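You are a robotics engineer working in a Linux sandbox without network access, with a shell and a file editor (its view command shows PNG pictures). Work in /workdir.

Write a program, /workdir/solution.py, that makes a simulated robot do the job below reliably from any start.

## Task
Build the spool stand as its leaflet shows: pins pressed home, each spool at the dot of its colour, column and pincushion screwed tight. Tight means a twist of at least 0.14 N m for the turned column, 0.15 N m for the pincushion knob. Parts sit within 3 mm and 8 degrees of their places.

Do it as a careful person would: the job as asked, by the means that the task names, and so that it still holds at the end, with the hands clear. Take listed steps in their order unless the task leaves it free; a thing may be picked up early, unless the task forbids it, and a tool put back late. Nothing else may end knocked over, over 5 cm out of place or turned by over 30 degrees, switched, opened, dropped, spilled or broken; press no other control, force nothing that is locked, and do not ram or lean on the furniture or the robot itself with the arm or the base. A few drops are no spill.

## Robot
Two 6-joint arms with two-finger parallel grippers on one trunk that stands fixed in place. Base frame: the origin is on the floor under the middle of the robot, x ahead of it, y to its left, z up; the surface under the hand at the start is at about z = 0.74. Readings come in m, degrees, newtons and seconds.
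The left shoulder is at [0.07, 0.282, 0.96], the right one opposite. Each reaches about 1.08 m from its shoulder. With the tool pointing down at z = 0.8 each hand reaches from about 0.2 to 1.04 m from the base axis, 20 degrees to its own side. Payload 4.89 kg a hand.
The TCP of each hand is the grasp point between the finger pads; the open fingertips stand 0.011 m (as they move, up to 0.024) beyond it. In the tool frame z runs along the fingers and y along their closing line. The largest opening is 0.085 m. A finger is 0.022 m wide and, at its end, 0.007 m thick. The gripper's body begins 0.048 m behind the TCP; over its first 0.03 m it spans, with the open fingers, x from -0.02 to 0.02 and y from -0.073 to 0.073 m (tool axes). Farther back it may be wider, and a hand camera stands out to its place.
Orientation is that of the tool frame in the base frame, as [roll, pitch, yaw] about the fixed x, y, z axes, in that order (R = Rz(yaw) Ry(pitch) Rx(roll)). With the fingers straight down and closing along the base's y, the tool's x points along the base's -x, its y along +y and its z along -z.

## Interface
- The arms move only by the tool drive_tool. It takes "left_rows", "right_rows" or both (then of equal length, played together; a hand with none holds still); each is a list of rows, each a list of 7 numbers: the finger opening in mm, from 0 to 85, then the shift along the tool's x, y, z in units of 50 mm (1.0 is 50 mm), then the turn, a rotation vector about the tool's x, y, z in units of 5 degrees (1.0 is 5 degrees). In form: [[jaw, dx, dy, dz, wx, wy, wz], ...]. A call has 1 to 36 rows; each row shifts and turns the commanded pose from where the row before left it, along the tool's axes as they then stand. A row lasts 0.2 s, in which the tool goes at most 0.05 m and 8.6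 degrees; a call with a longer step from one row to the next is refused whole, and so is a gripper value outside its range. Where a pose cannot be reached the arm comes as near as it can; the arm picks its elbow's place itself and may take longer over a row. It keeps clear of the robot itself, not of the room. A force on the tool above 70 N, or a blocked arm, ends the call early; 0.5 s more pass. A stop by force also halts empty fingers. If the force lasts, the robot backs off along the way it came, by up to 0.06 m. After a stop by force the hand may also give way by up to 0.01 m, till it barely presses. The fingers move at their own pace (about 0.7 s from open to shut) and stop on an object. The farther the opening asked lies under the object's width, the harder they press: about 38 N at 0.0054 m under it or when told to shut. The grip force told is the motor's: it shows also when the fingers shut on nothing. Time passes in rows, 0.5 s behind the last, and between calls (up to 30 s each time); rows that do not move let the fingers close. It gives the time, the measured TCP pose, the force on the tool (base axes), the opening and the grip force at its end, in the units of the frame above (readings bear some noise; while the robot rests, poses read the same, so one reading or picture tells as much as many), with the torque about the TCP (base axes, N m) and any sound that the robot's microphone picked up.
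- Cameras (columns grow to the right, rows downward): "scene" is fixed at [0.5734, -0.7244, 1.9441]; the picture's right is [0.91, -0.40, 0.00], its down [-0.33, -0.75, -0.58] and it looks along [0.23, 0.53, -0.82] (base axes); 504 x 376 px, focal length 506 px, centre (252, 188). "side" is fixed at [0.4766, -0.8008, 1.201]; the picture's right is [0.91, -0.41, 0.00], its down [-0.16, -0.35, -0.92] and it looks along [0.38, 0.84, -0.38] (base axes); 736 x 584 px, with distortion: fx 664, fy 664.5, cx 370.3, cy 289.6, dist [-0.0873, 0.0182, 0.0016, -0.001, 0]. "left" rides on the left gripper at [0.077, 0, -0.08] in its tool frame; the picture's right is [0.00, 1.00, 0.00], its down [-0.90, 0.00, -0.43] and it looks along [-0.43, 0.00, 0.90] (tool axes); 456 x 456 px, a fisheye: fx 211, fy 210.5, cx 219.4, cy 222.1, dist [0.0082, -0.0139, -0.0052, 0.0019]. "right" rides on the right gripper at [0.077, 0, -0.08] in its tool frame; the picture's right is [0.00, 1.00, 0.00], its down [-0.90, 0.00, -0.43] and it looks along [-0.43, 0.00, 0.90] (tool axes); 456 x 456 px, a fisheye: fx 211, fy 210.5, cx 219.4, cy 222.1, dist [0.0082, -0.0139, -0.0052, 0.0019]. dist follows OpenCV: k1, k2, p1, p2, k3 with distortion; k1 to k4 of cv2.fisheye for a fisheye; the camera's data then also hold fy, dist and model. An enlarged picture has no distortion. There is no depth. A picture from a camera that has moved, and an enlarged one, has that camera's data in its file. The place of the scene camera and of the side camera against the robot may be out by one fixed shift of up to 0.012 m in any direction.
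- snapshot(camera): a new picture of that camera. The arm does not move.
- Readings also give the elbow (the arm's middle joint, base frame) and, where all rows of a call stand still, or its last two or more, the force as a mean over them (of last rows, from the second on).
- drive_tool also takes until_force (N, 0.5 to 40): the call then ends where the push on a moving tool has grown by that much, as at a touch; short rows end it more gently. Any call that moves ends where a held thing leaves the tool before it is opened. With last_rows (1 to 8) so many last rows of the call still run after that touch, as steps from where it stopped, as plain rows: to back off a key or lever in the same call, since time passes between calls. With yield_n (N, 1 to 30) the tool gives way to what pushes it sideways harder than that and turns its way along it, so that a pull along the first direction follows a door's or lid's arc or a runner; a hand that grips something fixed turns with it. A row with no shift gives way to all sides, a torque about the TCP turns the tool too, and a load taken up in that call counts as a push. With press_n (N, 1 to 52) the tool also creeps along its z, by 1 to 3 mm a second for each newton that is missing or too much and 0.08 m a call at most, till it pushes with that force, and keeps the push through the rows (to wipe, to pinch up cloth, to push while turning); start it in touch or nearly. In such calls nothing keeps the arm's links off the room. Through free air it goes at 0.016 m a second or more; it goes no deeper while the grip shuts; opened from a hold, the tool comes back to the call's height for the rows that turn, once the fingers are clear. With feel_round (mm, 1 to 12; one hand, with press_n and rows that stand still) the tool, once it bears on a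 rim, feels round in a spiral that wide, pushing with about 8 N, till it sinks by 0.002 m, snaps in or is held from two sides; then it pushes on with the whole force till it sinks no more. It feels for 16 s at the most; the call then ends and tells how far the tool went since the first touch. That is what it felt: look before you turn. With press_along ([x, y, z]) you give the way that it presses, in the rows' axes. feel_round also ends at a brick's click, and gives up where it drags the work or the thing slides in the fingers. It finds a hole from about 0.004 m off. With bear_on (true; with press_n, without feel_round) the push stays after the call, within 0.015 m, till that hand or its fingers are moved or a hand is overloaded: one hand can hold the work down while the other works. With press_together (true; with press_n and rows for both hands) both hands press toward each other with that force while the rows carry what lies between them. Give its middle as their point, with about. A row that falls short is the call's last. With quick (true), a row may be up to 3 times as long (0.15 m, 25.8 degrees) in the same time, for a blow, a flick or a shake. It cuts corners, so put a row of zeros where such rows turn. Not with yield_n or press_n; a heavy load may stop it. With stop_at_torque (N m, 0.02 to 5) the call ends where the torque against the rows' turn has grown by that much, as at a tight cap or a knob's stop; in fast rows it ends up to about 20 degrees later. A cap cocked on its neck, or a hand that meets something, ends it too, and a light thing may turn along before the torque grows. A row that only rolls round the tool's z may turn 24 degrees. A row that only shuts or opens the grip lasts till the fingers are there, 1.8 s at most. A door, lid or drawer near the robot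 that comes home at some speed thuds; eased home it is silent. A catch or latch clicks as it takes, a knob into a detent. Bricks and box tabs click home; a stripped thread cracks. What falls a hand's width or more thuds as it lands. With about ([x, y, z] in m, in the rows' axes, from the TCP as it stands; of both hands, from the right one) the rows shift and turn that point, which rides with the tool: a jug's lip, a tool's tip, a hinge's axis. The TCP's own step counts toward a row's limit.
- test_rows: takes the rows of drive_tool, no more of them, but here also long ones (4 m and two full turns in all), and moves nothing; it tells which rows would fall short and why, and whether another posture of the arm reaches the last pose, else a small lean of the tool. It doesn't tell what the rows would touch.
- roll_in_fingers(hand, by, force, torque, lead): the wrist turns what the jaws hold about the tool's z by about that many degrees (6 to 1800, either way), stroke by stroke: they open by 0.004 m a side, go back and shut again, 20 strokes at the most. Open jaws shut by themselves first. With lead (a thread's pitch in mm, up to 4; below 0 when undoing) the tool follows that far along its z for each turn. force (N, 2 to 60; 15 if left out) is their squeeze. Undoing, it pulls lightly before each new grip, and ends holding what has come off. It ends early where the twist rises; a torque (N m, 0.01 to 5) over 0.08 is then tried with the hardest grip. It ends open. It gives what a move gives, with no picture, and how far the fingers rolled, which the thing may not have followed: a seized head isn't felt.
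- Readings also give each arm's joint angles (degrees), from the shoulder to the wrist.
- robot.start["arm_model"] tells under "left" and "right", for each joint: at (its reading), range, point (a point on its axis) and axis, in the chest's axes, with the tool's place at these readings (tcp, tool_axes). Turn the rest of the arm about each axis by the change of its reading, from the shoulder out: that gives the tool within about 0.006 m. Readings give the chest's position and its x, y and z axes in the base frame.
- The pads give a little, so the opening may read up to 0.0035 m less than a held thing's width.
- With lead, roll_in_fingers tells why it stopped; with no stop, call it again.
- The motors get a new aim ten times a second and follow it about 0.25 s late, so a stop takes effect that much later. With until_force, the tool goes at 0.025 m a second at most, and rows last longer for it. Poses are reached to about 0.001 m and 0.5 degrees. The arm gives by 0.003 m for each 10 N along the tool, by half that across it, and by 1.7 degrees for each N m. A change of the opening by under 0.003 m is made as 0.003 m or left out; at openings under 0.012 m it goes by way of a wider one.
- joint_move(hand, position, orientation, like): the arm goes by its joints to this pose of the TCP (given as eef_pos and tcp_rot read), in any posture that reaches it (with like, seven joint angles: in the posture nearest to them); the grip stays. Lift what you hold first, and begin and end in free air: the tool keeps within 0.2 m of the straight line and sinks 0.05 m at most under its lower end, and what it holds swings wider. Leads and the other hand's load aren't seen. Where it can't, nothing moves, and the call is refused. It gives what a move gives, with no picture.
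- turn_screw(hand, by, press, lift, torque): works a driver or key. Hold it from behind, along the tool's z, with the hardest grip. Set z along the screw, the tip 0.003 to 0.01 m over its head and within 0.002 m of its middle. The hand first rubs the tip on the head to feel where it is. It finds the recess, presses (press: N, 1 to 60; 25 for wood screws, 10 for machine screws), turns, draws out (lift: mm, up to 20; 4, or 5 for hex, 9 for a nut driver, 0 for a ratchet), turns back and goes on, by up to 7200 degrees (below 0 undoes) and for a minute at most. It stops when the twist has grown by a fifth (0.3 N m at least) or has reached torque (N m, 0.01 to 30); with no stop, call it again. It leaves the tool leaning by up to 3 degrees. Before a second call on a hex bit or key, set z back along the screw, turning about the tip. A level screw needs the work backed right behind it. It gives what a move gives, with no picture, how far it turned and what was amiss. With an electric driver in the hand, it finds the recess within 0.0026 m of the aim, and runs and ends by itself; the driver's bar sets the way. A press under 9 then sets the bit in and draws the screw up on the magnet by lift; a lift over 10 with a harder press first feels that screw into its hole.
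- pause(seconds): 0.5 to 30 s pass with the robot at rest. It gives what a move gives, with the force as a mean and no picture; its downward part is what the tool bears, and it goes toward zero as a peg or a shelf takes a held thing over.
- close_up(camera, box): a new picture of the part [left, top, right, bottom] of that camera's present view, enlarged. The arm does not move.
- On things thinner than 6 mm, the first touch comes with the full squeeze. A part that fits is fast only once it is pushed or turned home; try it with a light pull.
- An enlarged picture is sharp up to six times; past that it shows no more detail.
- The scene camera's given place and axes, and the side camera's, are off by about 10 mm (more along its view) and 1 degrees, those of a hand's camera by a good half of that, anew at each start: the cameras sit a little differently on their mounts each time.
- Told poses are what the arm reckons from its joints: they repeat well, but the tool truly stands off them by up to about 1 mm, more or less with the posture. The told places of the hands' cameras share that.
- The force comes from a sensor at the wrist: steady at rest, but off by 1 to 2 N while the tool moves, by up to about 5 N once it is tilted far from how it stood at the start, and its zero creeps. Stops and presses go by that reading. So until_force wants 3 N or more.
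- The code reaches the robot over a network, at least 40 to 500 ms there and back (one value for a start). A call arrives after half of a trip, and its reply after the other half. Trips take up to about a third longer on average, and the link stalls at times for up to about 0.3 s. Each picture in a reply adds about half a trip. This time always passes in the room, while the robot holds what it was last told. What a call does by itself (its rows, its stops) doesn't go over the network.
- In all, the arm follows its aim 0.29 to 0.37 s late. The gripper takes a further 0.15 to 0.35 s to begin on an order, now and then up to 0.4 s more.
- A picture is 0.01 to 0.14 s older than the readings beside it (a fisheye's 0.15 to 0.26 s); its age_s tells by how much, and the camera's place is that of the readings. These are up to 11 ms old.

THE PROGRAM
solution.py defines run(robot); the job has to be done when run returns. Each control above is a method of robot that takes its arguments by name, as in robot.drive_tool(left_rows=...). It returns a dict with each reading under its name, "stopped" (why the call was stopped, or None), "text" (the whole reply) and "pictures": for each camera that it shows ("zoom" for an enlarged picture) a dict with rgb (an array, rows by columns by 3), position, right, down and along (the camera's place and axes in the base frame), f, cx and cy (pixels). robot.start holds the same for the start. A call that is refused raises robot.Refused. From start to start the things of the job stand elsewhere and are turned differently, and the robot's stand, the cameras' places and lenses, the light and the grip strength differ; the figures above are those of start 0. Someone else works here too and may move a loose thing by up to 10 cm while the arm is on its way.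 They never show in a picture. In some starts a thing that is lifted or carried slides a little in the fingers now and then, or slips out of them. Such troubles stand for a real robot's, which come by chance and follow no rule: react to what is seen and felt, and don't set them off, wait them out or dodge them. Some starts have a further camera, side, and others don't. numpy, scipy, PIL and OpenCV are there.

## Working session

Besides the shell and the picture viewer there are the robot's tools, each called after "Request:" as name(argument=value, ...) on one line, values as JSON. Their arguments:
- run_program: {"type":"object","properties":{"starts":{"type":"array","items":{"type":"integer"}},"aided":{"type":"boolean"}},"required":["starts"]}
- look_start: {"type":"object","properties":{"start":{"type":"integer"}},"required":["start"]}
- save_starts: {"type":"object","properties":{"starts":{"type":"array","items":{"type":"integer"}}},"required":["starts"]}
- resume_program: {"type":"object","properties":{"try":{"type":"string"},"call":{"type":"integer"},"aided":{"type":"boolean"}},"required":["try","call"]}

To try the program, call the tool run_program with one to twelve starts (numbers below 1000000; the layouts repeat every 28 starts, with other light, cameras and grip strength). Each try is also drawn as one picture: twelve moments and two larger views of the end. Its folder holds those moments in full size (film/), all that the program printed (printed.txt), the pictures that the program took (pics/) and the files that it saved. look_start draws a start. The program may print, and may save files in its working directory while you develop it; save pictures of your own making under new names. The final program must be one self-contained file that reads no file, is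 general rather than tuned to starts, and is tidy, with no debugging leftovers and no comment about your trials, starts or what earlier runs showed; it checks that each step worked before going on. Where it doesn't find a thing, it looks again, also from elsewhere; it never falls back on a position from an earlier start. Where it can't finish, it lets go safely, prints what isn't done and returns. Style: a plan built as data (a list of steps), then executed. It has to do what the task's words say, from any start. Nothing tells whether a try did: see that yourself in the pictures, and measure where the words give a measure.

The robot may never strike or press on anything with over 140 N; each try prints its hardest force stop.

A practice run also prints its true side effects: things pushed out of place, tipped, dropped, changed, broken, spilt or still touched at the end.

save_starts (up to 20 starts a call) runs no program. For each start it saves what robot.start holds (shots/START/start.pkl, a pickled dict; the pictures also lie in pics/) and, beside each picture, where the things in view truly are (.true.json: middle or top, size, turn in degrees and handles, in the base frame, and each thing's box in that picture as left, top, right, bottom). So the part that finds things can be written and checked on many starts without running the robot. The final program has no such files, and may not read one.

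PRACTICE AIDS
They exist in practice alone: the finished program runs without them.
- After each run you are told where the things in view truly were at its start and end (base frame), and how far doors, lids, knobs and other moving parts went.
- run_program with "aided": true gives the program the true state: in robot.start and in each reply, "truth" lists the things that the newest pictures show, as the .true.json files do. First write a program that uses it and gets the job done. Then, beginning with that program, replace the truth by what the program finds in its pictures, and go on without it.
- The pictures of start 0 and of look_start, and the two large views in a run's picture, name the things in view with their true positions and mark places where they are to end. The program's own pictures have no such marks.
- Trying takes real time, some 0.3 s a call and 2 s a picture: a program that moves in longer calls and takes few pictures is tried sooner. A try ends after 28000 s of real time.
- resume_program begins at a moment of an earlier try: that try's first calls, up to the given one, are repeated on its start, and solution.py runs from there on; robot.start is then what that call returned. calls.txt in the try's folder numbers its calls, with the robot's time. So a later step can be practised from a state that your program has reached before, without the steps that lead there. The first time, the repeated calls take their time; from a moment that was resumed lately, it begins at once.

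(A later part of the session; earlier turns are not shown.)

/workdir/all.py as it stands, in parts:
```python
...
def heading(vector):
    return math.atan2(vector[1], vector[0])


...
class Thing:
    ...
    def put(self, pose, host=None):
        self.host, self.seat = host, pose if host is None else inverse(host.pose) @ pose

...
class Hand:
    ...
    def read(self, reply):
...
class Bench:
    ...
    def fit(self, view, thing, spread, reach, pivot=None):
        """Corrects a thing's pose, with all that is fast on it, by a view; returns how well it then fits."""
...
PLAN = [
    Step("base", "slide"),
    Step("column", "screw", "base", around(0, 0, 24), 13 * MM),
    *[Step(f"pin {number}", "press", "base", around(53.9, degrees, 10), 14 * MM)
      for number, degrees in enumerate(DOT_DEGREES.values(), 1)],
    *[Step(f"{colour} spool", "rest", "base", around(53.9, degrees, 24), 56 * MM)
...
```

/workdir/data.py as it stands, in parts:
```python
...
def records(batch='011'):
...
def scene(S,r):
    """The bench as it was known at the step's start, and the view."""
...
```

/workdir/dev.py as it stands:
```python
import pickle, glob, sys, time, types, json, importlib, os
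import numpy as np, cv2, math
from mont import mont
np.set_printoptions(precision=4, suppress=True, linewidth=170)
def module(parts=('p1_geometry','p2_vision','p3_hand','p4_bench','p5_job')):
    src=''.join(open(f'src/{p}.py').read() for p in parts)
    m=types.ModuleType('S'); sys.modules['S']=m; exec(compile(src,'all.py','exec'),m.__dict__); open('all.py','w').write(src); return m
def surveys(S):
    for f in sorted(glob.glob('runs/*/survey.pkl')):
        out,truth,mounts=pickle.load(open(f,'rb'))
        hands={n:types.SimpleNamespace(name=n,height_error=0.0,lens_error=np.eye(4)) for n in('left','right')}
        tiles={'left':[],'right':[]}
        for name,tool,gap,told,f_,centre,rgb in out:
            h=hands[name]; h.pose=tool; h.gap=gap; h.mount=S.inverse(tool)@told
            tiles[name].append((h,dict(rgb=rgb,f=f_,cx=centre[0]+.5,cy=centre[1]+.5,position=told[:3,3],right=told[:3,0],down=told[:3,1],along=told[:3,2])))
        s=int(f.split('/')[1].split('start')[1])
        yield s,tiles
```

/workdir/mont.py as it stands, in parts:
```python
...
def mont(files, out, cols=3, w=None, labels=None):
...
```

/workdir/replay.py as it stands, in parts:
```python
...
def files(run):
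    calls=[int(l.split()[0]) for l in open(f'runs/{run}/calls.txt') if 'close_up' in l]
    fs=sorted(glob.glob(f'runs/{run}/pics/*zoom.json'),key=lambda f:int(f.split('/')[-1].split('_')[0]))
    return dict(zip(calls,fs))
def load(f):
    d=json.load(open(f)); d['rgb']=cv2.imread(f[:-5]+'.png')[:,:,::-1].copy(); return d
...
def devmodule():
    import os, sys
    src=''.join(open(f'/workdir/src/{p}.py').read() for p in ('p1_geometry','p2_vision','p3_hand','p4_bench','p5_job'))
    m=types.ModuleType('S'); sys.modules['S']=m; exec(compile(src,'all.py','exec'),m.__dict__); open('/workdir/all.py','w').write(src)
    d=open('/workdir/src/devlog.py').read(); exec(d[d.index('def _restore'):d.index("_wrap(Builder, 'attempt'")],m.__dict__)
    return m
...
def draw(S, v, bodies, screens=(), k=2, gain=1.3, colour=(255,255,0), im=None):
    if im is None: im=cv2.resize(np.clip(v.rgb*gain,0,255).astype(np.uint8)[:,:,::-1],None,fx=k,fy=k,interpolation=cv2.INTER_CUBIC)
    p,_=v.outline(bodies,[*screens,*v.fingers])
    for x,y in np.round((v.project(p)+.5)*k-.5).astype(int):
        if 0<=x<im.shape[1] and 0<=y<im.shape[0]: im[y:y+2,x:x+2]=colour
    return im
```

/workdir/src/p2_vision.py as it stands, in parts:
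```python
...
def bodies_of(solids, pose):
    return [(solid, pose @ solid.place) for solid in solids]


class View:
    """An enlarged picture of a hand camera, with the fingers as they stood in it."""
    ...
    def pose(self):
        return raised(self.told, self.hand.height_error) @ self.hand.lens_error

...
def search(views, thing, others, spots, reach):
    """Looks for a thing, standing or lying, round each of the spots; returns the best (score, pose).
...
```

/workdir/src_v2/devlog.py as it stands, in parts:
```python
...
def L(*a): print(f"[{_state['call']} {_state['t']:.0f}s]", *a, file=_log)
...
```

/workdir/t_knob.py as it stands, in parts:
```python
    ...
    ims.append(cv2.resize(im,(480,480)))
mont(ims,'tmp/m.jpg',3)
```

```bash
cd /workdir && grep -n "TROUBLE" runs/011_start209/log.txt | cut -c1-150; W=190 ./lg 011_start209 520 545
```

```text
481:[465 1126s] TROUBLE the knob does not go in
561:[537 1295s] TROUBLE the knob does not go in
578:[587 1386s] TROUBLE the left hand did not arrive: stopped in row 18 (left hand): the force on the tool passed its limit at 96 N (the readings are 
[520 1230s] fit base share 0.77 moved [ 0.2 -0.1 0.1] turned [ 0. 0. -0.1] at [723.8 -21.8 752.2] truth-est [ 0.2 0.8 -0.7]
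[521 1234s] l n3 [726.6 -23.5 961.2] roll -4.1 F [-0.1 0.8 0.3] Tz 0.02 gap 47.2 
[522 1235s] l n3 [726.5 -23.5 961.2] roll -4.1 F [ 0. 0.7 -0.3] Tz 0.03 gap 47.2 
[523 1238s] l n14 {until_force: 4} [726.1 -23. 941.2] roll -4.0 F [-0.8 2.1 -4.3] Tz 0.04 gap 47.2 STOP9 force
[523 1238s] left 10.3
[524 1241s] l n10 {press_n: 6.7} [725.8 -22.8 940.8] roll -4.1 F [-0.7 1.3 6.9] Tz 0.04 gap 47.2 
[524 1241s] left 9.9
[525 1258s] l n10 {press_n: 6.7, feel_round: 3} [724.8 -22. 940.6] roll -3.5 F [ 3.8 -4.5 6.8] Tz 0.03 gap 47.2 {the left tool went since the first touch: [-0.001, 0.0009, 0.0]}
[525 1258s] left 9.7
[526 1260s] l n3 [724.7 -21.8 940.8] roll -4.3 F [ 2.8 -2.8 2.1] Tz 0.04 gap 47.2 
[527 1262s] l n3 [724.2 -20.7 941.4] roll -4.3 F [ 2.8 -2.5 0.5] Tz 0.03 gap 47.2 
[527 1262s] left 10.8
[529 1264s] fit knob in hand share 0.60 moved [ 0.3 -0. 0.1] turned [-0.4 -1.8 -0.1] at [721.1 -18.8 969.7] truth-est [ 1.9 -0.2 -3.7]
[529 1264s] free: 0.90 [-1.6 0. 3.3]
[530 1264s] fit base share 0.73 moved [-0.1 -0.1 -0. ] turned [0. 0. 0.8] at [723.7 -21.9 752.2] truth-est [ 0.3 0.9 -0.7]
[532 1270s] l n3 [726.7 -22.7 960.5] roll -4.0 F [ 0.3 0.4 -0.2] Tz 0.05 gap 47.2 
[533 1272s] l n13 {until_force: 4} [726. -22.8 940.6] roll -3.9 F [-0.3 0.8 0.6] Tz 0.03 gap 47.2 STOP9 force
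[533 1272s] left 10.1
[534 1275s] l n10 {press_n: 6.8} [726. -22.9 940.6] roll -3.9 F [-0.6 1.2 5.8] Tz 0.01 gap 47.2 
[534 1275s] left 10.1
[535 1291s] l n10 {press_n: 6.8, feel_round: 4} [729.5 -14.1 941.4] roll -3.4 F [ 4.6 -3.5 6.2] Tz 0.05 gap 47.2 {the left tool went since the first touch: [0.0035, 0.0088, 0.0009]}
[535 1291s] left 10.9
[536 1292s] l n3 [729.2 -13.6 941.6] roll -3.1 F [ 4.3 -1.9 1.3] Tz 0.06 gap 47.2 
[536 1292s] left 10.2
[537 1295s] TROUBLE the knob does not go in
[537 1295s] PREPARE
```

```bash
cd /workdir && W=150 ./lg 011_start200 372 450 | grep -v "left -\?[0-9]\|n1 \|n3 \|n2 "
```

```text
[372 879s] fit base share 0.80 moved [ 0.5 -0.1 0.1] turned [ 0. 0. -0.1] at [680.1 -36. 752.3] truth-est [-0.1 0. -0.8]
[375 887s] r n13 {until_force: 4} [678.9 -36.3 940.2] roll 1.3 F [-0.3 0.4 -0.2] Tz 0.0 gap 47.6 STOP11 force
[376 889s] r n9 {press_n: 6.0} [679. -36.2 940.2] roll 1.2 F [-1.5 -0.1 5.6] Tz 0.03 gap 47.6 
[377 892s] r n8 {press_n: 9.0} [679. -36.2 940.2] roll 1.2 F [-2. -0.7 9.6] Tz 0.02 gap 47.6 
[378 897s] r n21 {press_n: 9.0, stop_at_torque: 0.08} [681. -34.8 939.6] roll 153.5 F [-1.1 -0.3 8.2] Tz 0.02 gap 47.6 
[381 900s] fit base share 0.81 moved [-0.3 0.3 -0. ] turned [0. 0. 0.1] at [679.8 -35.7 752.2] truth-est [ 0.2 -0.3 -0.7]
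[385 918s] r n36 {press_n: 9.8, stop_at_torque: 0.08} [680.2 -35.8 938.1] roll 111.8 F [-2. -0.2 10. ] Tz 0.02 gap 47.6 
[386 920s] r n5 {press_n: 9.8, stop_at_torque: 0.08} [680.2 -35.7 937.9] roll 152.1 F [-2. -0.4 10.1] Tz 0.02 gap 47.6 
[390 925s] fit base share 0.77 moved [ 0.2 -0.2 -0. ] turned [0. 0. 0.] at [680. -35.9 752.2] truth-est [ 0. -0.1 -0.7]
[394 943s] r n36 {press_n: 9.6, stop_at_torque: 0.08} [680.2 -35.6 937.1] roll 111.8 F [-0.5 -0.1 8.5] Tz 0.01 gap 47.9 
[395 945s] r n6 {press_n: 9.6, stop_at_torque: 0.08} [680.2 -35.6 937. ] roll 159.8 F [-1.2 -0.6 9.3] Tz 0.02 gap 47.9 
[399 950s] fit base share 0.73 moved [-0.1 0.2 -0.1] turned [0. 0. 0.1] at [679.9 -35.8 752.1] truth-est [ 0.1 -0.2 -0.6]
[403 967s] r n36 {press_n: 9.5, stop_at_torque: 0.08} [680.2 -36.2 935.5] roll 111.9 F [-0.9 -2.4 9.4] Tz 0.01 gap 47.6 
[404 969s] r n6 {press_n: 9.5, stop_at_torque: 0.08} [679.8 -36.1 935.3] roll 159.9 F [-1.6 -0.4 8.9] Tz 0.02 gap 47.6 
[409 976s] fit base share 0.75 moved [-0. -0.1 0. ] turned [ 0. 0. -0.3] at [679.8 -35.8 752.1] truth-est [ 0.2 -0.2 -0.6]
[413 994s] r n36 {press_n: 9.5, stop_at_torque: 0.08} [680.4 -36.2 935.1] roll 111.7 F [-1.9 -0.1 9.8] Tz 0.02 gap 47.3 
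[414 996s] r n5 {press_n: 9.5, stop_at_torque: 0.08} [680. -36.1 934.9] roll 151.7 F [-1.8 -0.5 10.2] Tz 0.0 gap 47.3 
[417 1000s] fit base share 0.81 moved [0.3 0.1 0. ] turned [ 0. 0. -0.1] at [680.2 -35.7 752.2] truth-est [ 0.8 -0.3 -0.7]
[421 1017s] r n36 {press_n: 9.7, stop_at_torque: 0.08} [680.4 -35.7 933.5] roll 111.6 F [-2.1 -0.5 10.1] Tz 0.02 gap 47.3 
[422 1019s] r n5 {press_n: 9.7, stop_at_torque: 0.08} [680.1 -35.7 933.4] roll 151.7 F [-1.7 -0.2 9.6] Tz 0.01 gap 47.3 
[425 1022s] fit base share 0.90 moved [ 0.1 0. -0. ] turned [0. 0. 0.] at [680.3 -35.7 752.1] truth-est [ 0.7 0.7 -0.6]
[429 1043s] r n36 {press_n: 9.4, stop_at_torque: 0.08} [680.7 -34.6 932.6] roll 111.9 F [-1. -0.5 9.8] Tz 0.02 gap 47.6 
[430 1044s] r n5 {press_n: 9.4, stop_at_torque: 0.08} [681.3 -34.8 932.3] roll 152.1 F [-1.5 -0.9 9.7] Tz 0.01 gap 47.6 
[433 1048s] fit base share 0.90 moved [0. 0.3 0. ] turned [ 0. 0. -0.] at [680.3 -35.4 752.1] truth-est [ 0.7 0.4 -0.6]
[437 1062s] r n36 {press_n: 9.6, stop_at_torque: 0.08} [681. -34.6 931.4] roll -38.4 F [-0.2 0.5 0.1] Tz -0.09 gap 47.6 STOP19 torque
[438 1065s] r n8 {press_n: 7.6} [681.1 -34.6 931.4] roll -34.7 F [-1.1 -0.3 7.7] Tz 0.08 gap 47.6 
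[439 1067s] r n8 {press_n: 7.6} [681.2 -34.7 931.4] roll -30.9 F [-1.4 -0.6 7.9] Tz 0.14 gap 47.6 
[440 1070s] r n8 {press_n: 7.6} [681.3 -34.6 931.4] roll -27.1 F [-1.4 -0.7 7.9] Tz 0.18 gap 47.6 
[441 1073s] r n8 {press_n: 7.6} [681.3 -34.7 931.4] roll -22.9 F [-1.1 -0.8 7.8] Tz 0.16 gap 47.6 
[442 1075s] r n8 {press_n: 7.6} [681.4 -34.7 931.3] roll -19.1 F [-1.5 -0.5 8. ] Tz 0.22 gap 47.6 
[443 1078s] r n8 {press_n: 7.6} [681.4 -34.7 931.3] roll -15.3 F [-1.8 -0.9 7.9] Tz 0.28 gap 47.6 
[443 1078s] release knob at [680.3 -35.4 905.9]
[447 1083s] fit base share 0.00 moved [0. 0. 0.] turned [0. 0. 0.] at [680.3 -35.4 752.1] truth-est [ 0.7 0.4 -0.6]
[447 1083s] fit base share 0.00 moved [0. 0. 0.] turned [0. 0. 0.] at [680.3 -35.4 752.1] truth-est [ 0.7 0.4 -0.6]
[447 1083s] TROUBLE the base is not where it was
[447 1083s] PREPARE
```

```bash
cd /workdir && W=170 ./lg 011_start209 546 590 | tail -12; cat > tmp/t.py <<'EOF'
import sys; sys.path.insert(0,'.')
from data import *
S=replay.devmodule(); ims=[]
for r in records():
    if r.start==200 and r.name=='base' and r.call>335 and r.call<500:
        b,h,v=scene(S,r); h.gap=.062; v=S.View(replay.load(replay.files(r.run)[r.call]),h); t=b.things['base']; d=b.things['deck']; k=b.things['knob']
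        d.put(t.pose@S.PLAN[12].seat,t); k.put(t.pose@S.PLAN[13].seat,t)
        if r.call<372: k.put(None)
        s0=b.fit(v,t,S.ON_TABLE*.5,.004)
        s=b.fit(v,d,np.array([.7e-3,.7e-3,1e-3,.005,.005,.1]),.005)
        print(r.call,round(s0,2),round(s,2),'base',round(np.degrees(S.heading(t.pose[:,0])),1),'deck-base',round(np.degrees(S.heading(d.seat[:,0])),1))
        if r.call in (344,381,433,447,498): ims.append(cv2.resize(replay.draw(S,v,S.bodies_of(d.shape.solids,d.pose)+S.bodies_of(t.shape.solids,t.pose),k=2),(640,640)))
mont(ims,'tmp/m.jpg',2)
EOF
python tmp/t.py
```

```text
[552 1308s] recognise bobbin 2 0.56 [ 917.9 -301.7 745.8] tipped 0
[552 1308s] recognise thimble 0.58 [ 669.9 -149.8 751.2] tipped 0
[568 1334s] fit base share 0.01 moved [0. 0. 0.] turned [0. 0. 0.] at [723.7 -21.9 752.2] truth-est [-307.7 420.9 156.3]
[568 1334s] fit base share 0.11 moved [0. 0. 0.] turned [0. 0. 0.] at [723.7 -21.9 752.2] truth-est [-307.7 420.9 156.3]
[568 1334s] recognise base 0.33 [989.2 266.5 752.1] tipped 0
[584 1363s] fit base share 0.00 moved [0. 0. 0.] turned [0. 0. 0.] at [723.7 -21.9 752.2] truth-est [-308.7 423.9 156.3]
[584 1363s] fit base share 0.13 moved [0. 0. 0.] turned [0. 0. 0.] at [723.7 -21.9 752.2] truth-est [-308.7 423.9 156.3]
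[584 1363s] recognise base 0.32 [1181.9 213.6 752. ] tipped 0
[587 1386s] l n22 [627.6 -6.1 931.4] roll 3.6 F [0.9 4.2 2.5] Tz 0.04 gap 48.0 STOP18 the force on the tool passed its limit at 96 N (the readings are from after the stop
[587 1386s] TROUBLE the left hand did not arrive: STOP18 the force on the tool passed its limit at 96 N (the readings are from after the stop); the commanded pose is now 
[587 1386s] PREPARE
[588 1390s] l n13 [ 482.3 258.1 1179.4] roll 4.2 F [-0.7 -1.7 -5.6] Tz 0.13 gap 47.2 {stops so far: 1, the hardest at 96 N}
336 0.61 0.22 base -115.4 deck-base -0.0
344 0.74 0.83 base -115.4 deck-base -0.2
372 0.82 0.85 base -115.5 deck-base -0.6
381 0.8 0.89 base -115.3 deck-base -0.4
390 0.83 0.87 base -115.4 deck-base -0.3
399 0.78 0.87 base -115.4 deck-base -0.3
409 0.81 0.87 base -115.5 deck-base -0.3
417 0.88 0.85 base -115.5 deck-base -0.3
425 0.89 0.86 base -115.5 deck-base -0.3
433 0.87 0.86 base -115.5 deck-base -0.3
447 0.89 0.56 base -115.8 deck-base -3.5
483 0.86 0.59 base -115.8 deck-base -0.3
495 0.88 0.58 base -115.8 deck-base 0.2
```

View /workdir/tmp/m.jpg

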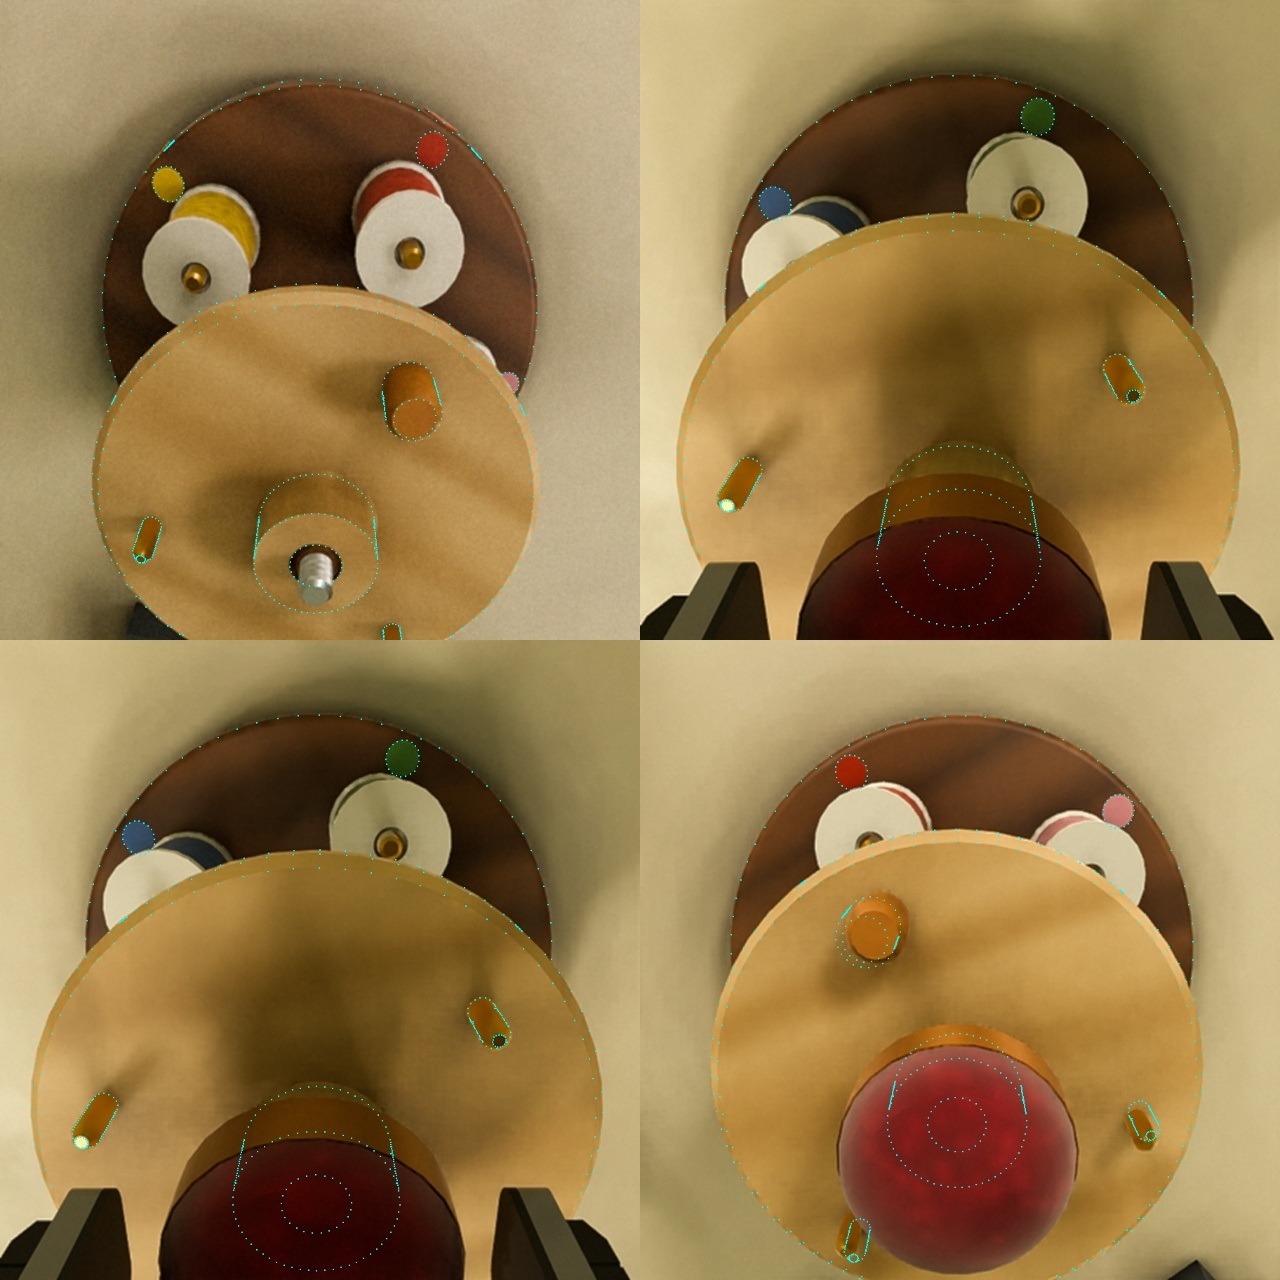

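```bash
cd /workdir && for s in 200 204 208 211; do echo == $s; n=$(grep -n "STEP pin 1" runs/011_start$s/log.txt | head -1 | cut -d: -f1); head -$n runs/011_start$s/log.txt | grep -E "press_n|fit base" | tail -10 | sed -E "s/ +\{'left_mean force.*//; s/stopped in row.*/STOP/" | cut -c1-170; done
```

```text
== 200
[104 282s]     r n36 {'press_n': 9.7, 'stop_at_torque': 0.08} [679.7 -36.3 886.6] roll 111.9 F [-1.7 -2.9  8. ] Tz 0.05 gap 31.6 gf 40.3  
[105 284s]     r n5 {'press_n': 9.7, 'stop_at_torque': 0.08} [679.4 -36.2 886.5] roll 152.0 F [-1.9 -0.5  9.6] Tz 0.03 gap 31.6 gf 40.0  
[108 287s]   fit base share 1.00 moved [ 0.   0.4 -0.1] turned [ 0.  0. -0.] at [679.6 -36.  751.7] truth-est [ 0.4 -0.  -0.2]
[112 308s]     r n36 {'press_n': 9.6, 'stop_at_torque': 0.08} [680.  -35.7 885.5] roll 111.7 F [-2.2 -1.3  9.4] Tz 0.03 gap 31.6 gf 39.8  
[113 309s]     r n6 {'press_n': 9.6, 'stop_at_torque': 0.08} [680.  -35.7 885.4] roll 125.6 F [-0.6  0.   0.7] Tz -0.13 gap 31.6 gf 39.8 STOP
[115 311s]   fit base share 1.00 moved [ 0.3 -0.1 -0.1] turned [ 0.   0.  -0.1] at [679.8 -36.1 751.7] truth-est [ 0.2  0.1 -0.2]
[119 322s]     r n8 {'press_n': 7.8} [679.9 -35.9 885.7] roll -156.5 F [-1.4 -0.9  7.6] Tz 0.16 gap 31.1 gf 40.2  
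[120 324s]     r n8 {'press_n': 7.8} [679.9 -35.9 885.7] roll -152.7 F [-1.4 -1.1  7.9] Tz 0.21 gap 31.1 gf 39.7  
[121 327s]     r n8 {'press_n': 7.8} [680.  -35.8 885.7] roll -148.5 F [-1.6 -1.3  7.5] Tz 0.25 gap 31.1 gf 39.7  
[126 334s]   fit base share 0.99 moved [-0.3  0.2  0.3] turned [0. 0. 0.] at [679.6 -35.9 752. ] truth-est [ 0.4 -0.1 -0.5]
== 204
[109 265s]     l n6 {'press_n': 9.5, 'stop_at_torque': 0.08} [629.7  61.7 886.9] roll -159.9 F [-1.4  1.9 10.3] Tz 0.03 gap 31.3 gf 29.7  
[112 268s]   fit base share 1.00 moved [-0.2 -0.4 -0.1] turned [0.  0.  0.1] at [628.8  61.4 751.9] truth-est [ 0.2  0.6 -0.4]
[116 287s]     l n36 {'press_n': 9.2, 'stop_at_torque': 0.08} [629.4  61.1 885.4] roll -112.1 F [-3.6  4.8  8.7] Tz 0.04 gap 31.3 gf 29.8  
[117 288s]     l n5 {'press_n': 9.2, 'stop_at_torque': 0.08} [629.3  60.7 885.2] roll -122.5 F [ 0.4 -0.4  0.7] Tz -0.16 gap 31.3 gf 30.0 STOP
[119 290s]   fit base share 0.99 moved [ 0.2 -0.8 -0. ] turned [0.  0.  0.9] at [629.   60.6 751.9] truth-est [-0.   0.4 -0.4]
[123 299s]     l n8 {'press_n': 7.9} [629.3  60.9 885.3] roll 156.7 F [-1.9  1.2  8.4] Tz 0.16 gap 31.6 gf 30.0  
[124 301s]     l n8 {'press_n': 7.9} [629.3  60.9 885.2] roll 152.9 F [-0.6  1.2  6.1] Tz 0.19 gap 31.6 gf 29.8  
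[125 304s]     l n8 {'press_n': 7.9} [629.4  60.9 885.2] roll 148.6 F [-1.8  1.5  8. ] Tz 0.13 gap 31.6 gf 30.0  
[126 306s]     l n8 {'press_n': 7.9} [629.5  60.9 885.2] roll 144.9 F [-2.   0.8  8.1] Tz 0.28 gap 31.6 gf 29.6  
[131 312s]   fit base share 0.98 moved [0.3 0.  0.2] turned [ 0.   0.  -0.3] at [629.4  60.6 752.1] truth-est [-0.4  0.4 -0.6]
== 208
[146 312s]     l n6 {'press_n': 9.9, 'stop_at_torque': 0.08} [649.2 119.9 886.9] roll -159.9 F [-1.9  1.2  8.4] Tz 0.04 gap 31.3 gf 40.7  
[150 316s]   fit base share 1.00 moved [-0.   0.   0.1] turned [ 0.   0.  -0.1] at [649.  119.8 752.1] truth-est [-0.   0.2 -0.6]
[154 334s]     l n36 {'press_n': 9.7, 'stop_at_torque': 0.08} [649.  119.5 886.6] roll -112.0 F [-0.9  0.5 10.7] Tz 0.07 gap 31.6 gf 40.8  
[155 336s]     l n5 {'press_n': 9.7, 'stop_at_torque': 0.08} [648.8 119.6 886.6] roll -124.0 F [0.4 0.4 0.6] Tz -0.15 gap 31.6 gf 40.8 STOP
[157 337s]   fit base share 0.99 moved [ 0.1 -0.  -0.3] turned [0. 0. 0.] at [649.1 119.8 751.8] truth-est [-0.1  0.2 -0.3]
[161 346s]     l n8 {'press_n': 8.4} [649.1 119.8 885.4] roll 156.9 F [-2.1  0.9  9. ] Tz 0.19 gap 31.3 gf 41.0  
[162 349s]     l n8 {'press_n': 8.4} [649.1 119.8 885.3] roll 152.7 F [-1.8  0.9  8.7] Tz 0.24 gap 31.3 gf 40.9  
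[163 351s]     l n8 {'press_n': 8.4} [649.1 119.8 885.3] roll 149.0 F [-1.4  0.7  6.6] Tz 0.24 gap 31.3 gf 40.9  
[164 353s]     l n8 {'press_n': 8.4} [649.4 119.8 885.3] roll 145.3 F [-1.3  0.8  8.6] Tz 0.61 gap 31.6 gf 40.6  
[168 358s]   fit base share 0.98 moved [ 0.2 -0.3  0.2] turned [ 0.  0. -1.] at [649.2 119.5 752. ] truth-est [-0.2  0.5 -0.5]
== 211
[143 360s]   fit base share 0.99 moved [-0.1  0.1 -0.1] turned [0. 0. 0.] at [698.1  60.3 751.9] truth-est [-0.1 -0.3 -0.4]
[147 371s]     l n8 {'press_n': 8.3} [698.5  60.3 884.2] roll 156.8 F [-0.4  0.7  6.8] Tz 0.19 gap 31.6 gf 22.6  
[148 373s]     l n8 {'press_n': 8.3} [698.5  60.3 884.2] roll 152.9 F [-0.6  0.5  6.5] Tz 0.21 gap 31.6 gf 21.8  
[149 376s]     l n8 {'press_n': 8.3} [698.7  60.1 883.7] roll 148.6 F [-0.6  0.2  8. ] Tz 0.16 gap 31.6 gf 21.5  
[150 378s]     l n8 {'press_n': 8.3} [698.5  60.  883.2] roll 144.5 F [1.3 0.1 8.1] Tz 0.07 gap 31.3 gf 21.9  
[151 381s]     l n8 {'press_n': 8.3} [698.5  59.9 882.9] roll 140.8 F [ 1.9 -0.3  7.4] Tz 0.21 gap 31.3 gf 22.0  
[152 384s]     l n8 {'press_n': 8.3} [698.5  59.8 882.6] roll 136.9 F [ 1.4 -0.1  8.1] Tz 0.21 gap 31.3 gf 21.7  
[153 386s]     l n8 {'press_n': 8.3} [698.4  59.9 882.6] roll 132.8 F [ 1.3 -0.3  8.1] Tz 0.25 gap 31.3 gf 21.8  
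[154 389s]     l n8 {'press_n': 8.3} [698.6  60.  882.4] roll 128.9 F [-0.8  0.4  8.5] Tz 0.29 gap 31.3 gf 22.1  
[158 394s]   fit base share 0.99 moved [0.4 0.  0.2] turned [ 0.   0.  -0.6] at [698.5  60.4 752.1] truth-est [ 0.5 -0.4 -0.6]
```

```bash
cd /workdir && python - <<'EOF'
import re,glob
for f in sorted(glob.glob('runs/011_start*/log.txt')):
    out=[];cur=None
    for l in open(f):
        m=re.search(r'take (pin \d|deck|column|knob|\w+ spool) \w+ slant (\S+) for (\w+)',l)
        if m: cur=[m[1]+'/'+m[3][:2]]; out.append(cur); last=None
        if cur is None: continue
        if "'until_force': 4" in l: cur.append('|')
        if 'feel_round' in l: cur.append('F')
        if 'snap' in l: cur.append('SNAP')
        if 'stop_at_torque' in l or 'release' in l: cur=None; continue
        m=re.search(r'left (-?[\d.]+)$',l.strip())
        if m and (cur[-1]!=m[1]): cur.append(m[1])
    print(f[9:17],'; '.join(' '.join(c) for c in out if c[0].startswith('pin') )[:900])
    print('        ','; '.join(' '.join(c) for c in out if c[0][:4] in('deck','knob') or c[0]=='column/sc')[:600])
EOF
```

```text
start200 pin 1/pr | 11.3 4.1 SNAP -0.9; pin 2/pr | 7.4 SNAP -0.9; pin 3/pr | 11.0 4.5 SNAP -1.2; pin 4/pr | 7.1 SNAP -1.0; pin 5/pr | 10.8 4.5 SNAP -1.0; pink spool/re | -0.1
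         column/sc | 3.9; deck/re | 22.2 -1.2; knob/st | 0.0; knob/sc | 6.1; knob/sc
start201 
         
start202 
         column/sc
start203 pin 1/pr | 8.8 5.7 SNAP -0.9; pin 2/pr | 5.3 -13.0; pin 2/pr; pin 2/pr; pin 2/pr
         column/sc | 4.1
start204 pin 1/pr | 7.3 SNAP -0.7; pin 2/pr | 11.8 5.3 SNAP -0.7; pin 3/pr | 7.9 4.7 SNAP -0.3; pin 4/pr | 7.7 5.0 SNAP -0.7; pin 5/pr | 12.1 12.0 12.8 | 14.7 6.7 SNAP 1.3; pink spool/re | -0.1
         column/sc | 3.3; deck/re | -0.9; knob/sc | 6.7 6.6 10.1 | 10.0 9.9 10.0 | 10.0 9.5 F 9.3 10.1
start205 pin 1/pr | 11.1 4.9 SNAP -0.6; pin 2/pr | 11.4 5.5 SNAP -0.8; pin 3/pr | 11.7 4.9 SNAP -0.7; pin 4/pr | 10.5 5.3 SNAP -0.3; pin 5/pr | 7.2 SNAP -1.2; pink spool/re | 0.2
         column/sc; column/sc | 3.8; deck/re | -0.8; knob/sc; knob/sc | 6.7 6.6 10.1 | 10.4 10.3 10.4 10.1 | 10.4 9.7 F 9.1 10.2 | 9.9 F 8.7 10.5
start206 pin 1/pr | 13.5 13.3 13.2 13.9 | 19.3 15.0 0.5; pin 1/pr | 13.2 13.1 13.0 13.9 | 18.7 0.4; pin 1/pr | 14.1 14.0 13.9 | 14.7 14.6 14.5 13.8 | 18.5 0.2; pin 1/pr | 13.4 13.3 6.3 SNAP 0.8; pin 2/pr | 13.0 12.9 12.8 13.9 | 14.9 14.7 13.9 | 14.0 13.8 F 6.1 SNAP 0.3; pin 3/pr | 11.6 4.9 SNAP -0.3; pin 4/pr | 6.3 5.6; pin 4/pr; pin 4/pr; pin 4/pr; pin 4/pr; pin 4/pr
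         column/sc | 4.0
start207 pin 1/pr | 11.4 4.9 SNAP -0.5; pin 2/pr | 11.0 10.9 14.1 | 14.0 13.9 14.8 | 14.5 14.4 F 11.9 13.8 | 14.5 14.4 14.5 | 14.6 14.5 14.6 14.7 | 14.7 14.6 F 13.0 13.3 | 14.2 F 10.9 11.0 | -3.2; pin 2/pr; pin 2/pr
         column/sc | 0.6; column/sc; column/sc | 3.9
start208 pin 1/pr | 8.6 5.1 SNAP -0.3; pin 2/pr | 7.9 5.1 SNAP -0.5; pin 3/pr | 11.8 11.7 9.6 SNAP -0.5; pin 4/pr | 8.5 4.5 SNAP -0.9; pin 5/pr | 7.4 SNAP -0.8; pink spool/re | -0.2; pink spool/re | 0.5
         column/sc | 3.8; deck/re | 2.0 -0.9; knob/sc | 6.7 6.6 10.1 | 9.7 9.6 10.1 | 12.6 10.4 F 10.5 10.1 | 10.1 9.4 F 9.3 10.1 | 3.5; knob/sc; knob/sc
start209 pin 1/pr | 12.2 12.1 12.0 13.7 | 15.0 14.1 11.4 14.4 | 18.2 18.1 F 8.6 SNAP 3.7; pin 2/pr | 11.4 5.6 SNAP -1.1; pin 3/pr | 11.8 11.7 11.6 14.0 | 9.4 6.6 SNAP 1.3; pin 4/pr | 7.3 SNAP -1.0; pin 5/pr | 7.3 SNAP -0.4; pink spool/re | 0.1
         knob/st | -0.1; column/sc | 3.8; deck/re | 22.4 -1.0; knob/sc | 6.8 10.0 | 10.1 10.0 10.1 | 10.8 9.6 F 10.2 | 9.9 F 9.0 10.2 | 3.4; knob/sc | 6.8 10.0 | 9.9 9.6 10.0 | 10.3 9.9 F 9.7 10.8 | 10.1 F 10.9 10.2
start210 pin 1/pr | 14.2 14.1 14.0 | 14.0 13.9 14.0 | 14.2 F 13.5 14.1 | 14.0 F 12.6 14.3 | 20.3 20.2 20.1 | 20.4 20.3 20.1 20.2 | 20.2 20.0 F 0.1; pin 1/pr | 14.1 13.9 14.0 14.1 | 14.4 14.3 14.1 | 13.8 F 12.3 14.1 | 14.5 14.4 F 10.1 8.8; pin 1/pr; pin 1/pr; pin 1/pr; pin 1/pr
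         column/sc | 4.2
start211 pin 1/pr | 7.7 5.0 SNAP -0.8; pin 2/pr | 11.8 5.2 SNAP -0.8; pin 3/pr | 11.4 5.2 SNAP -0.6; pin 4/pr | 9.3 4.8 SNAP -0.7; pin 5/pr | 12.4 12.3 13.9 | 14.3 10.1 SNAP 1.3; pink spool/re | 0.1
         column/sc | 3.8; deck/re | 21.7 -1.3; knob/sc | 5.8 | 0.4; knob/sc; knob/sc; knob/sc; knob/sc; knob/sc
```

```bash
cd /workdir && python - <<'EOF'
import re,glob,numpy as np
np.set_printoptions(precision=1,suppress=True)
for f in sorted(glob.glob('runs/011_start*/log.txt')):
    cur=None; L=open(f).read().split('\n')
    for i,l in enumerate(L):
        m=re.search(r'take (.*) (left|right) slant (\S+) for (\w+)',l)
        if m: cur=[] if m[1].startswith('pin ') or 'spool' in m[1] else None; name=m[1]; hand=m[2]; zero=np.zeros(3)
        if cur is None: continue
        q=re.search(r"\[(\d+) \d+s\] +[lr] n(\d+) (\{.*?\})? *\[(.*?)\] roll \S+ F \[(.*?)\]",l)
        if q:
            mf=re.search(hand+r"_mean force': \[(.*?)\]",l); F=np.array(mf[1].split(','),float) if mf else np.array(q[5].split(),float)
            if not q[3] and q[2]=='3' and "until_force': 4" in L[i+1]: zero=F
            if q[3] and 'press_n' in q[3] and 'feel' not in q[3]:
                lf=re.search(r'left (-?[\d.]+)$',L[i+1].strip())
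                cur.append((q[1],np.array(q[4].split(),float),F-zero,float(lf[1]) if lf else None))
        if 'release' in l:
            end=cur[-1][1] if cur else None
            for c,p,F,lf in cur:
                if lf is not None and (10.5<lf<15.5 if name.startswith('pin ') else lf>50): print(f[14:17],name,c,'left',lf,'F',F,'final-now',(end-p)[:2], 'ok' if cur[-1][3] is not None and cur[-1][3]<4 else '')
            cur=None
EOF
```

```text
204 pin 5 233 left 12.1 F [-1.9  0.2  6.6] final-now [-1.   0.7] ok
204 pin 5 234 left 12.0 F [-2.3  0.2  6.5] final-now [-0.9  0.7] ok
204 blue spool 347 left 58.7 F [ 0.  -0.3  6.2] final-now [-1.8 -0.7] ok
204 blue spool 348 left 58.7 F [-0.2 -0.6  5.8] final-now [-2.1 -1. ] ok
206 pin 1 183 left 13.3 F [-1.7  0.4  7.4] final-now [-21.9 182.6] ok
206 pin 1 184 left 13.2 F [-1.7  0.3  7.2] final-now [-21.8 182.7] ok
206 pin 1 228 left 15.0 F [-0.9  0.5 -0.1] final-now [0.  0.2] ok
206 pin 1 248 left 13.1 F [-1.6  0.9  8.2] final-now [-20.1 182.8] ok
206 pin 1 249 left 13.0 F [-1.4  1.   8. ] final-now [-20.1 182.8] ok
206 pin 1 295 left 14.0 F [-0.9  0.3  7.4] final-now [-20.8 183.9] ok
206 pin 1 296 left 13.9 F [-0.7  0.3  7. ] final-now [-20.7 184. ] ok
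206 pin 1 304 left 14.6 F [-1.   1.4  5.8] final-now [-20.7 184.8] ok
206 pin 1 305 left 14.5 F [-1.4  1.1  7.2] final-now [-20.7 184.8] ok
206 pin 1 352 left 13.3 F [-1.9  1.   6.8] final-now [ 0.4 -0.6] ok
206 pin 2 377 left 12.9 F [-2.3  1.1  8.2] final-now [-1.7 -0.4] ok
206 pin 2 378 left 12.8 F [-2.2  1.4  8. ] final-now [-1.7 -0.4] ok
206 pin 2 386 left 14.9 F [-2.2  1.2  7.2] final-now [-0.3 -0.2] ok
206 pin 2 387 left 14.7 F [-1.7  1.4  7.5] final-now [-0.3 -0.2] ok
206 pin 2 395 left 13.8 F [-2.1  0.5  7.5] final-now [-0.9 -0.1] ok
207 pin 2 348 left 10.9 F [-4.5  1.2 11.5] final-now [ 48.6 411. ] 
207 pin 2 349 left 10.9 F [-2.1  0.5  5.1] final-now [ 48.6 411. ] 
207 pin 2 358 left 13.9 F [-0.3  0.   5.6] final-now [ 47.6 411.8] 
207 pin 2 359 left 13.9 F [-1.4  0.7  7.1] final-now [ 47.5 411.9] 
207 pin 2 368 left 14.4 F [ 0.1 -0.1  4.9] final-now [ 47.1 411.1] 
207 pin 2 429 left 14.4 F [-1.  -0.7  5.9] final-now [-1.6 -2. ] 
207 pin 2 430 left 14.4 F [-0.8 -0.6  7.4] final-now [-1.8 -2. ] 
207 pin 2 438 left 14.5 F [-1.3  0.3  6.2] final-now [-1.8 -0.7] 
207 pin 2 439 left 14.6 F [-0.1  1.6  5.7] final-now [-2.  -0.5] 
207 pin 2 448 left 14.6 F [-2.  -0.3  7.2] final-now [-2.1 -0.5] 
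207 pin 2 457 left 14.2 F [-1.  -0.8  6.1] final-now [0. 0.] 
208 pin 3 227 left 11.7 F [-1.8 -0.1  6.8] final-now [0.2 0. ] ok
209 pin 1 187 left 12.1 F [-1.5 -0.2  6.8] final-now [-1.4 -0.5] ok
209 pin 1 188 left 12.0 F [-1.5  0.   6.5] final-now [-1.4 -0.5] ok
209 pin 1 196 left 14.1 F [-3.2 -1.7  6.6] final-now [-1.2 -0.5] ok
209 pin 1 197 left 11.4 F [-4.3 -2.3  3.7] final-now [-1.3 -0.9] ok
209 pin 3 249 left 11.7 F [-1.4 -1.8  7.5] final-now [0.1 0.5] ok
209 pin 3 250 left 11.6 F [-1.4 -1.9  7.5] final-now [0.1 0.5] ok
210 pin 1 157 left 14.1 F [-0.8  1.2  7.6] final-now [ 10.6 119.7] 
210 pin 1 158 left 14.1 F [-0.7  1.2  7.4] final-now [ 10.4 119.7] 
210 pin 1 166 left 13.9 F [-1.6  0.3  7.5] final-now [ 10.5 120.3] 
210 pin 1 167 left 13.9 F [-1.7  0.3  7.5] final-now [ 10.3 120.3] 
210 pin 1 175 left 14.2 F [-1.1 -0.4  6.4] final-now [  9.8 121.3] 
210 pin 1 184 left 14.0 F [-0.1 -0.8  7.1] final-now [  9.3 121.1] 
210 pin 1 249 left 13.9 F [-0.2  0.4  6.9] final-now [-1.1 -1.7] 
210 pin 1 250 left 14.0 F [-0.4  0.4  6.9] final-now [-1.2 -1.6] 
210 pin 1 258 left 14.3 F [-0.3  0.4  6.5] final-now [-0.9 -1.2] 
210 pin 1 259 left 14.3 F [-0.1  0.6  6.5] final-now [-1.  -1.1] 
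210 pin 1 268 left 13.8 F [-1.4  0.3  7.7] final-now [-0.4 -1.3] 
210 pin 1 278 left 14.4 F [-0.9 -0.2  5.8] final-now [-0.8 -2.2] 
211 pin 5 261 left 12.3 F [-1.7  0.7  6.1] final-now [-0.4 -0.3] ok
211 pin 5 262 left 12.3 F [-1.9  0.6  5.9] final-now [-0.4 -0.3] ok
```

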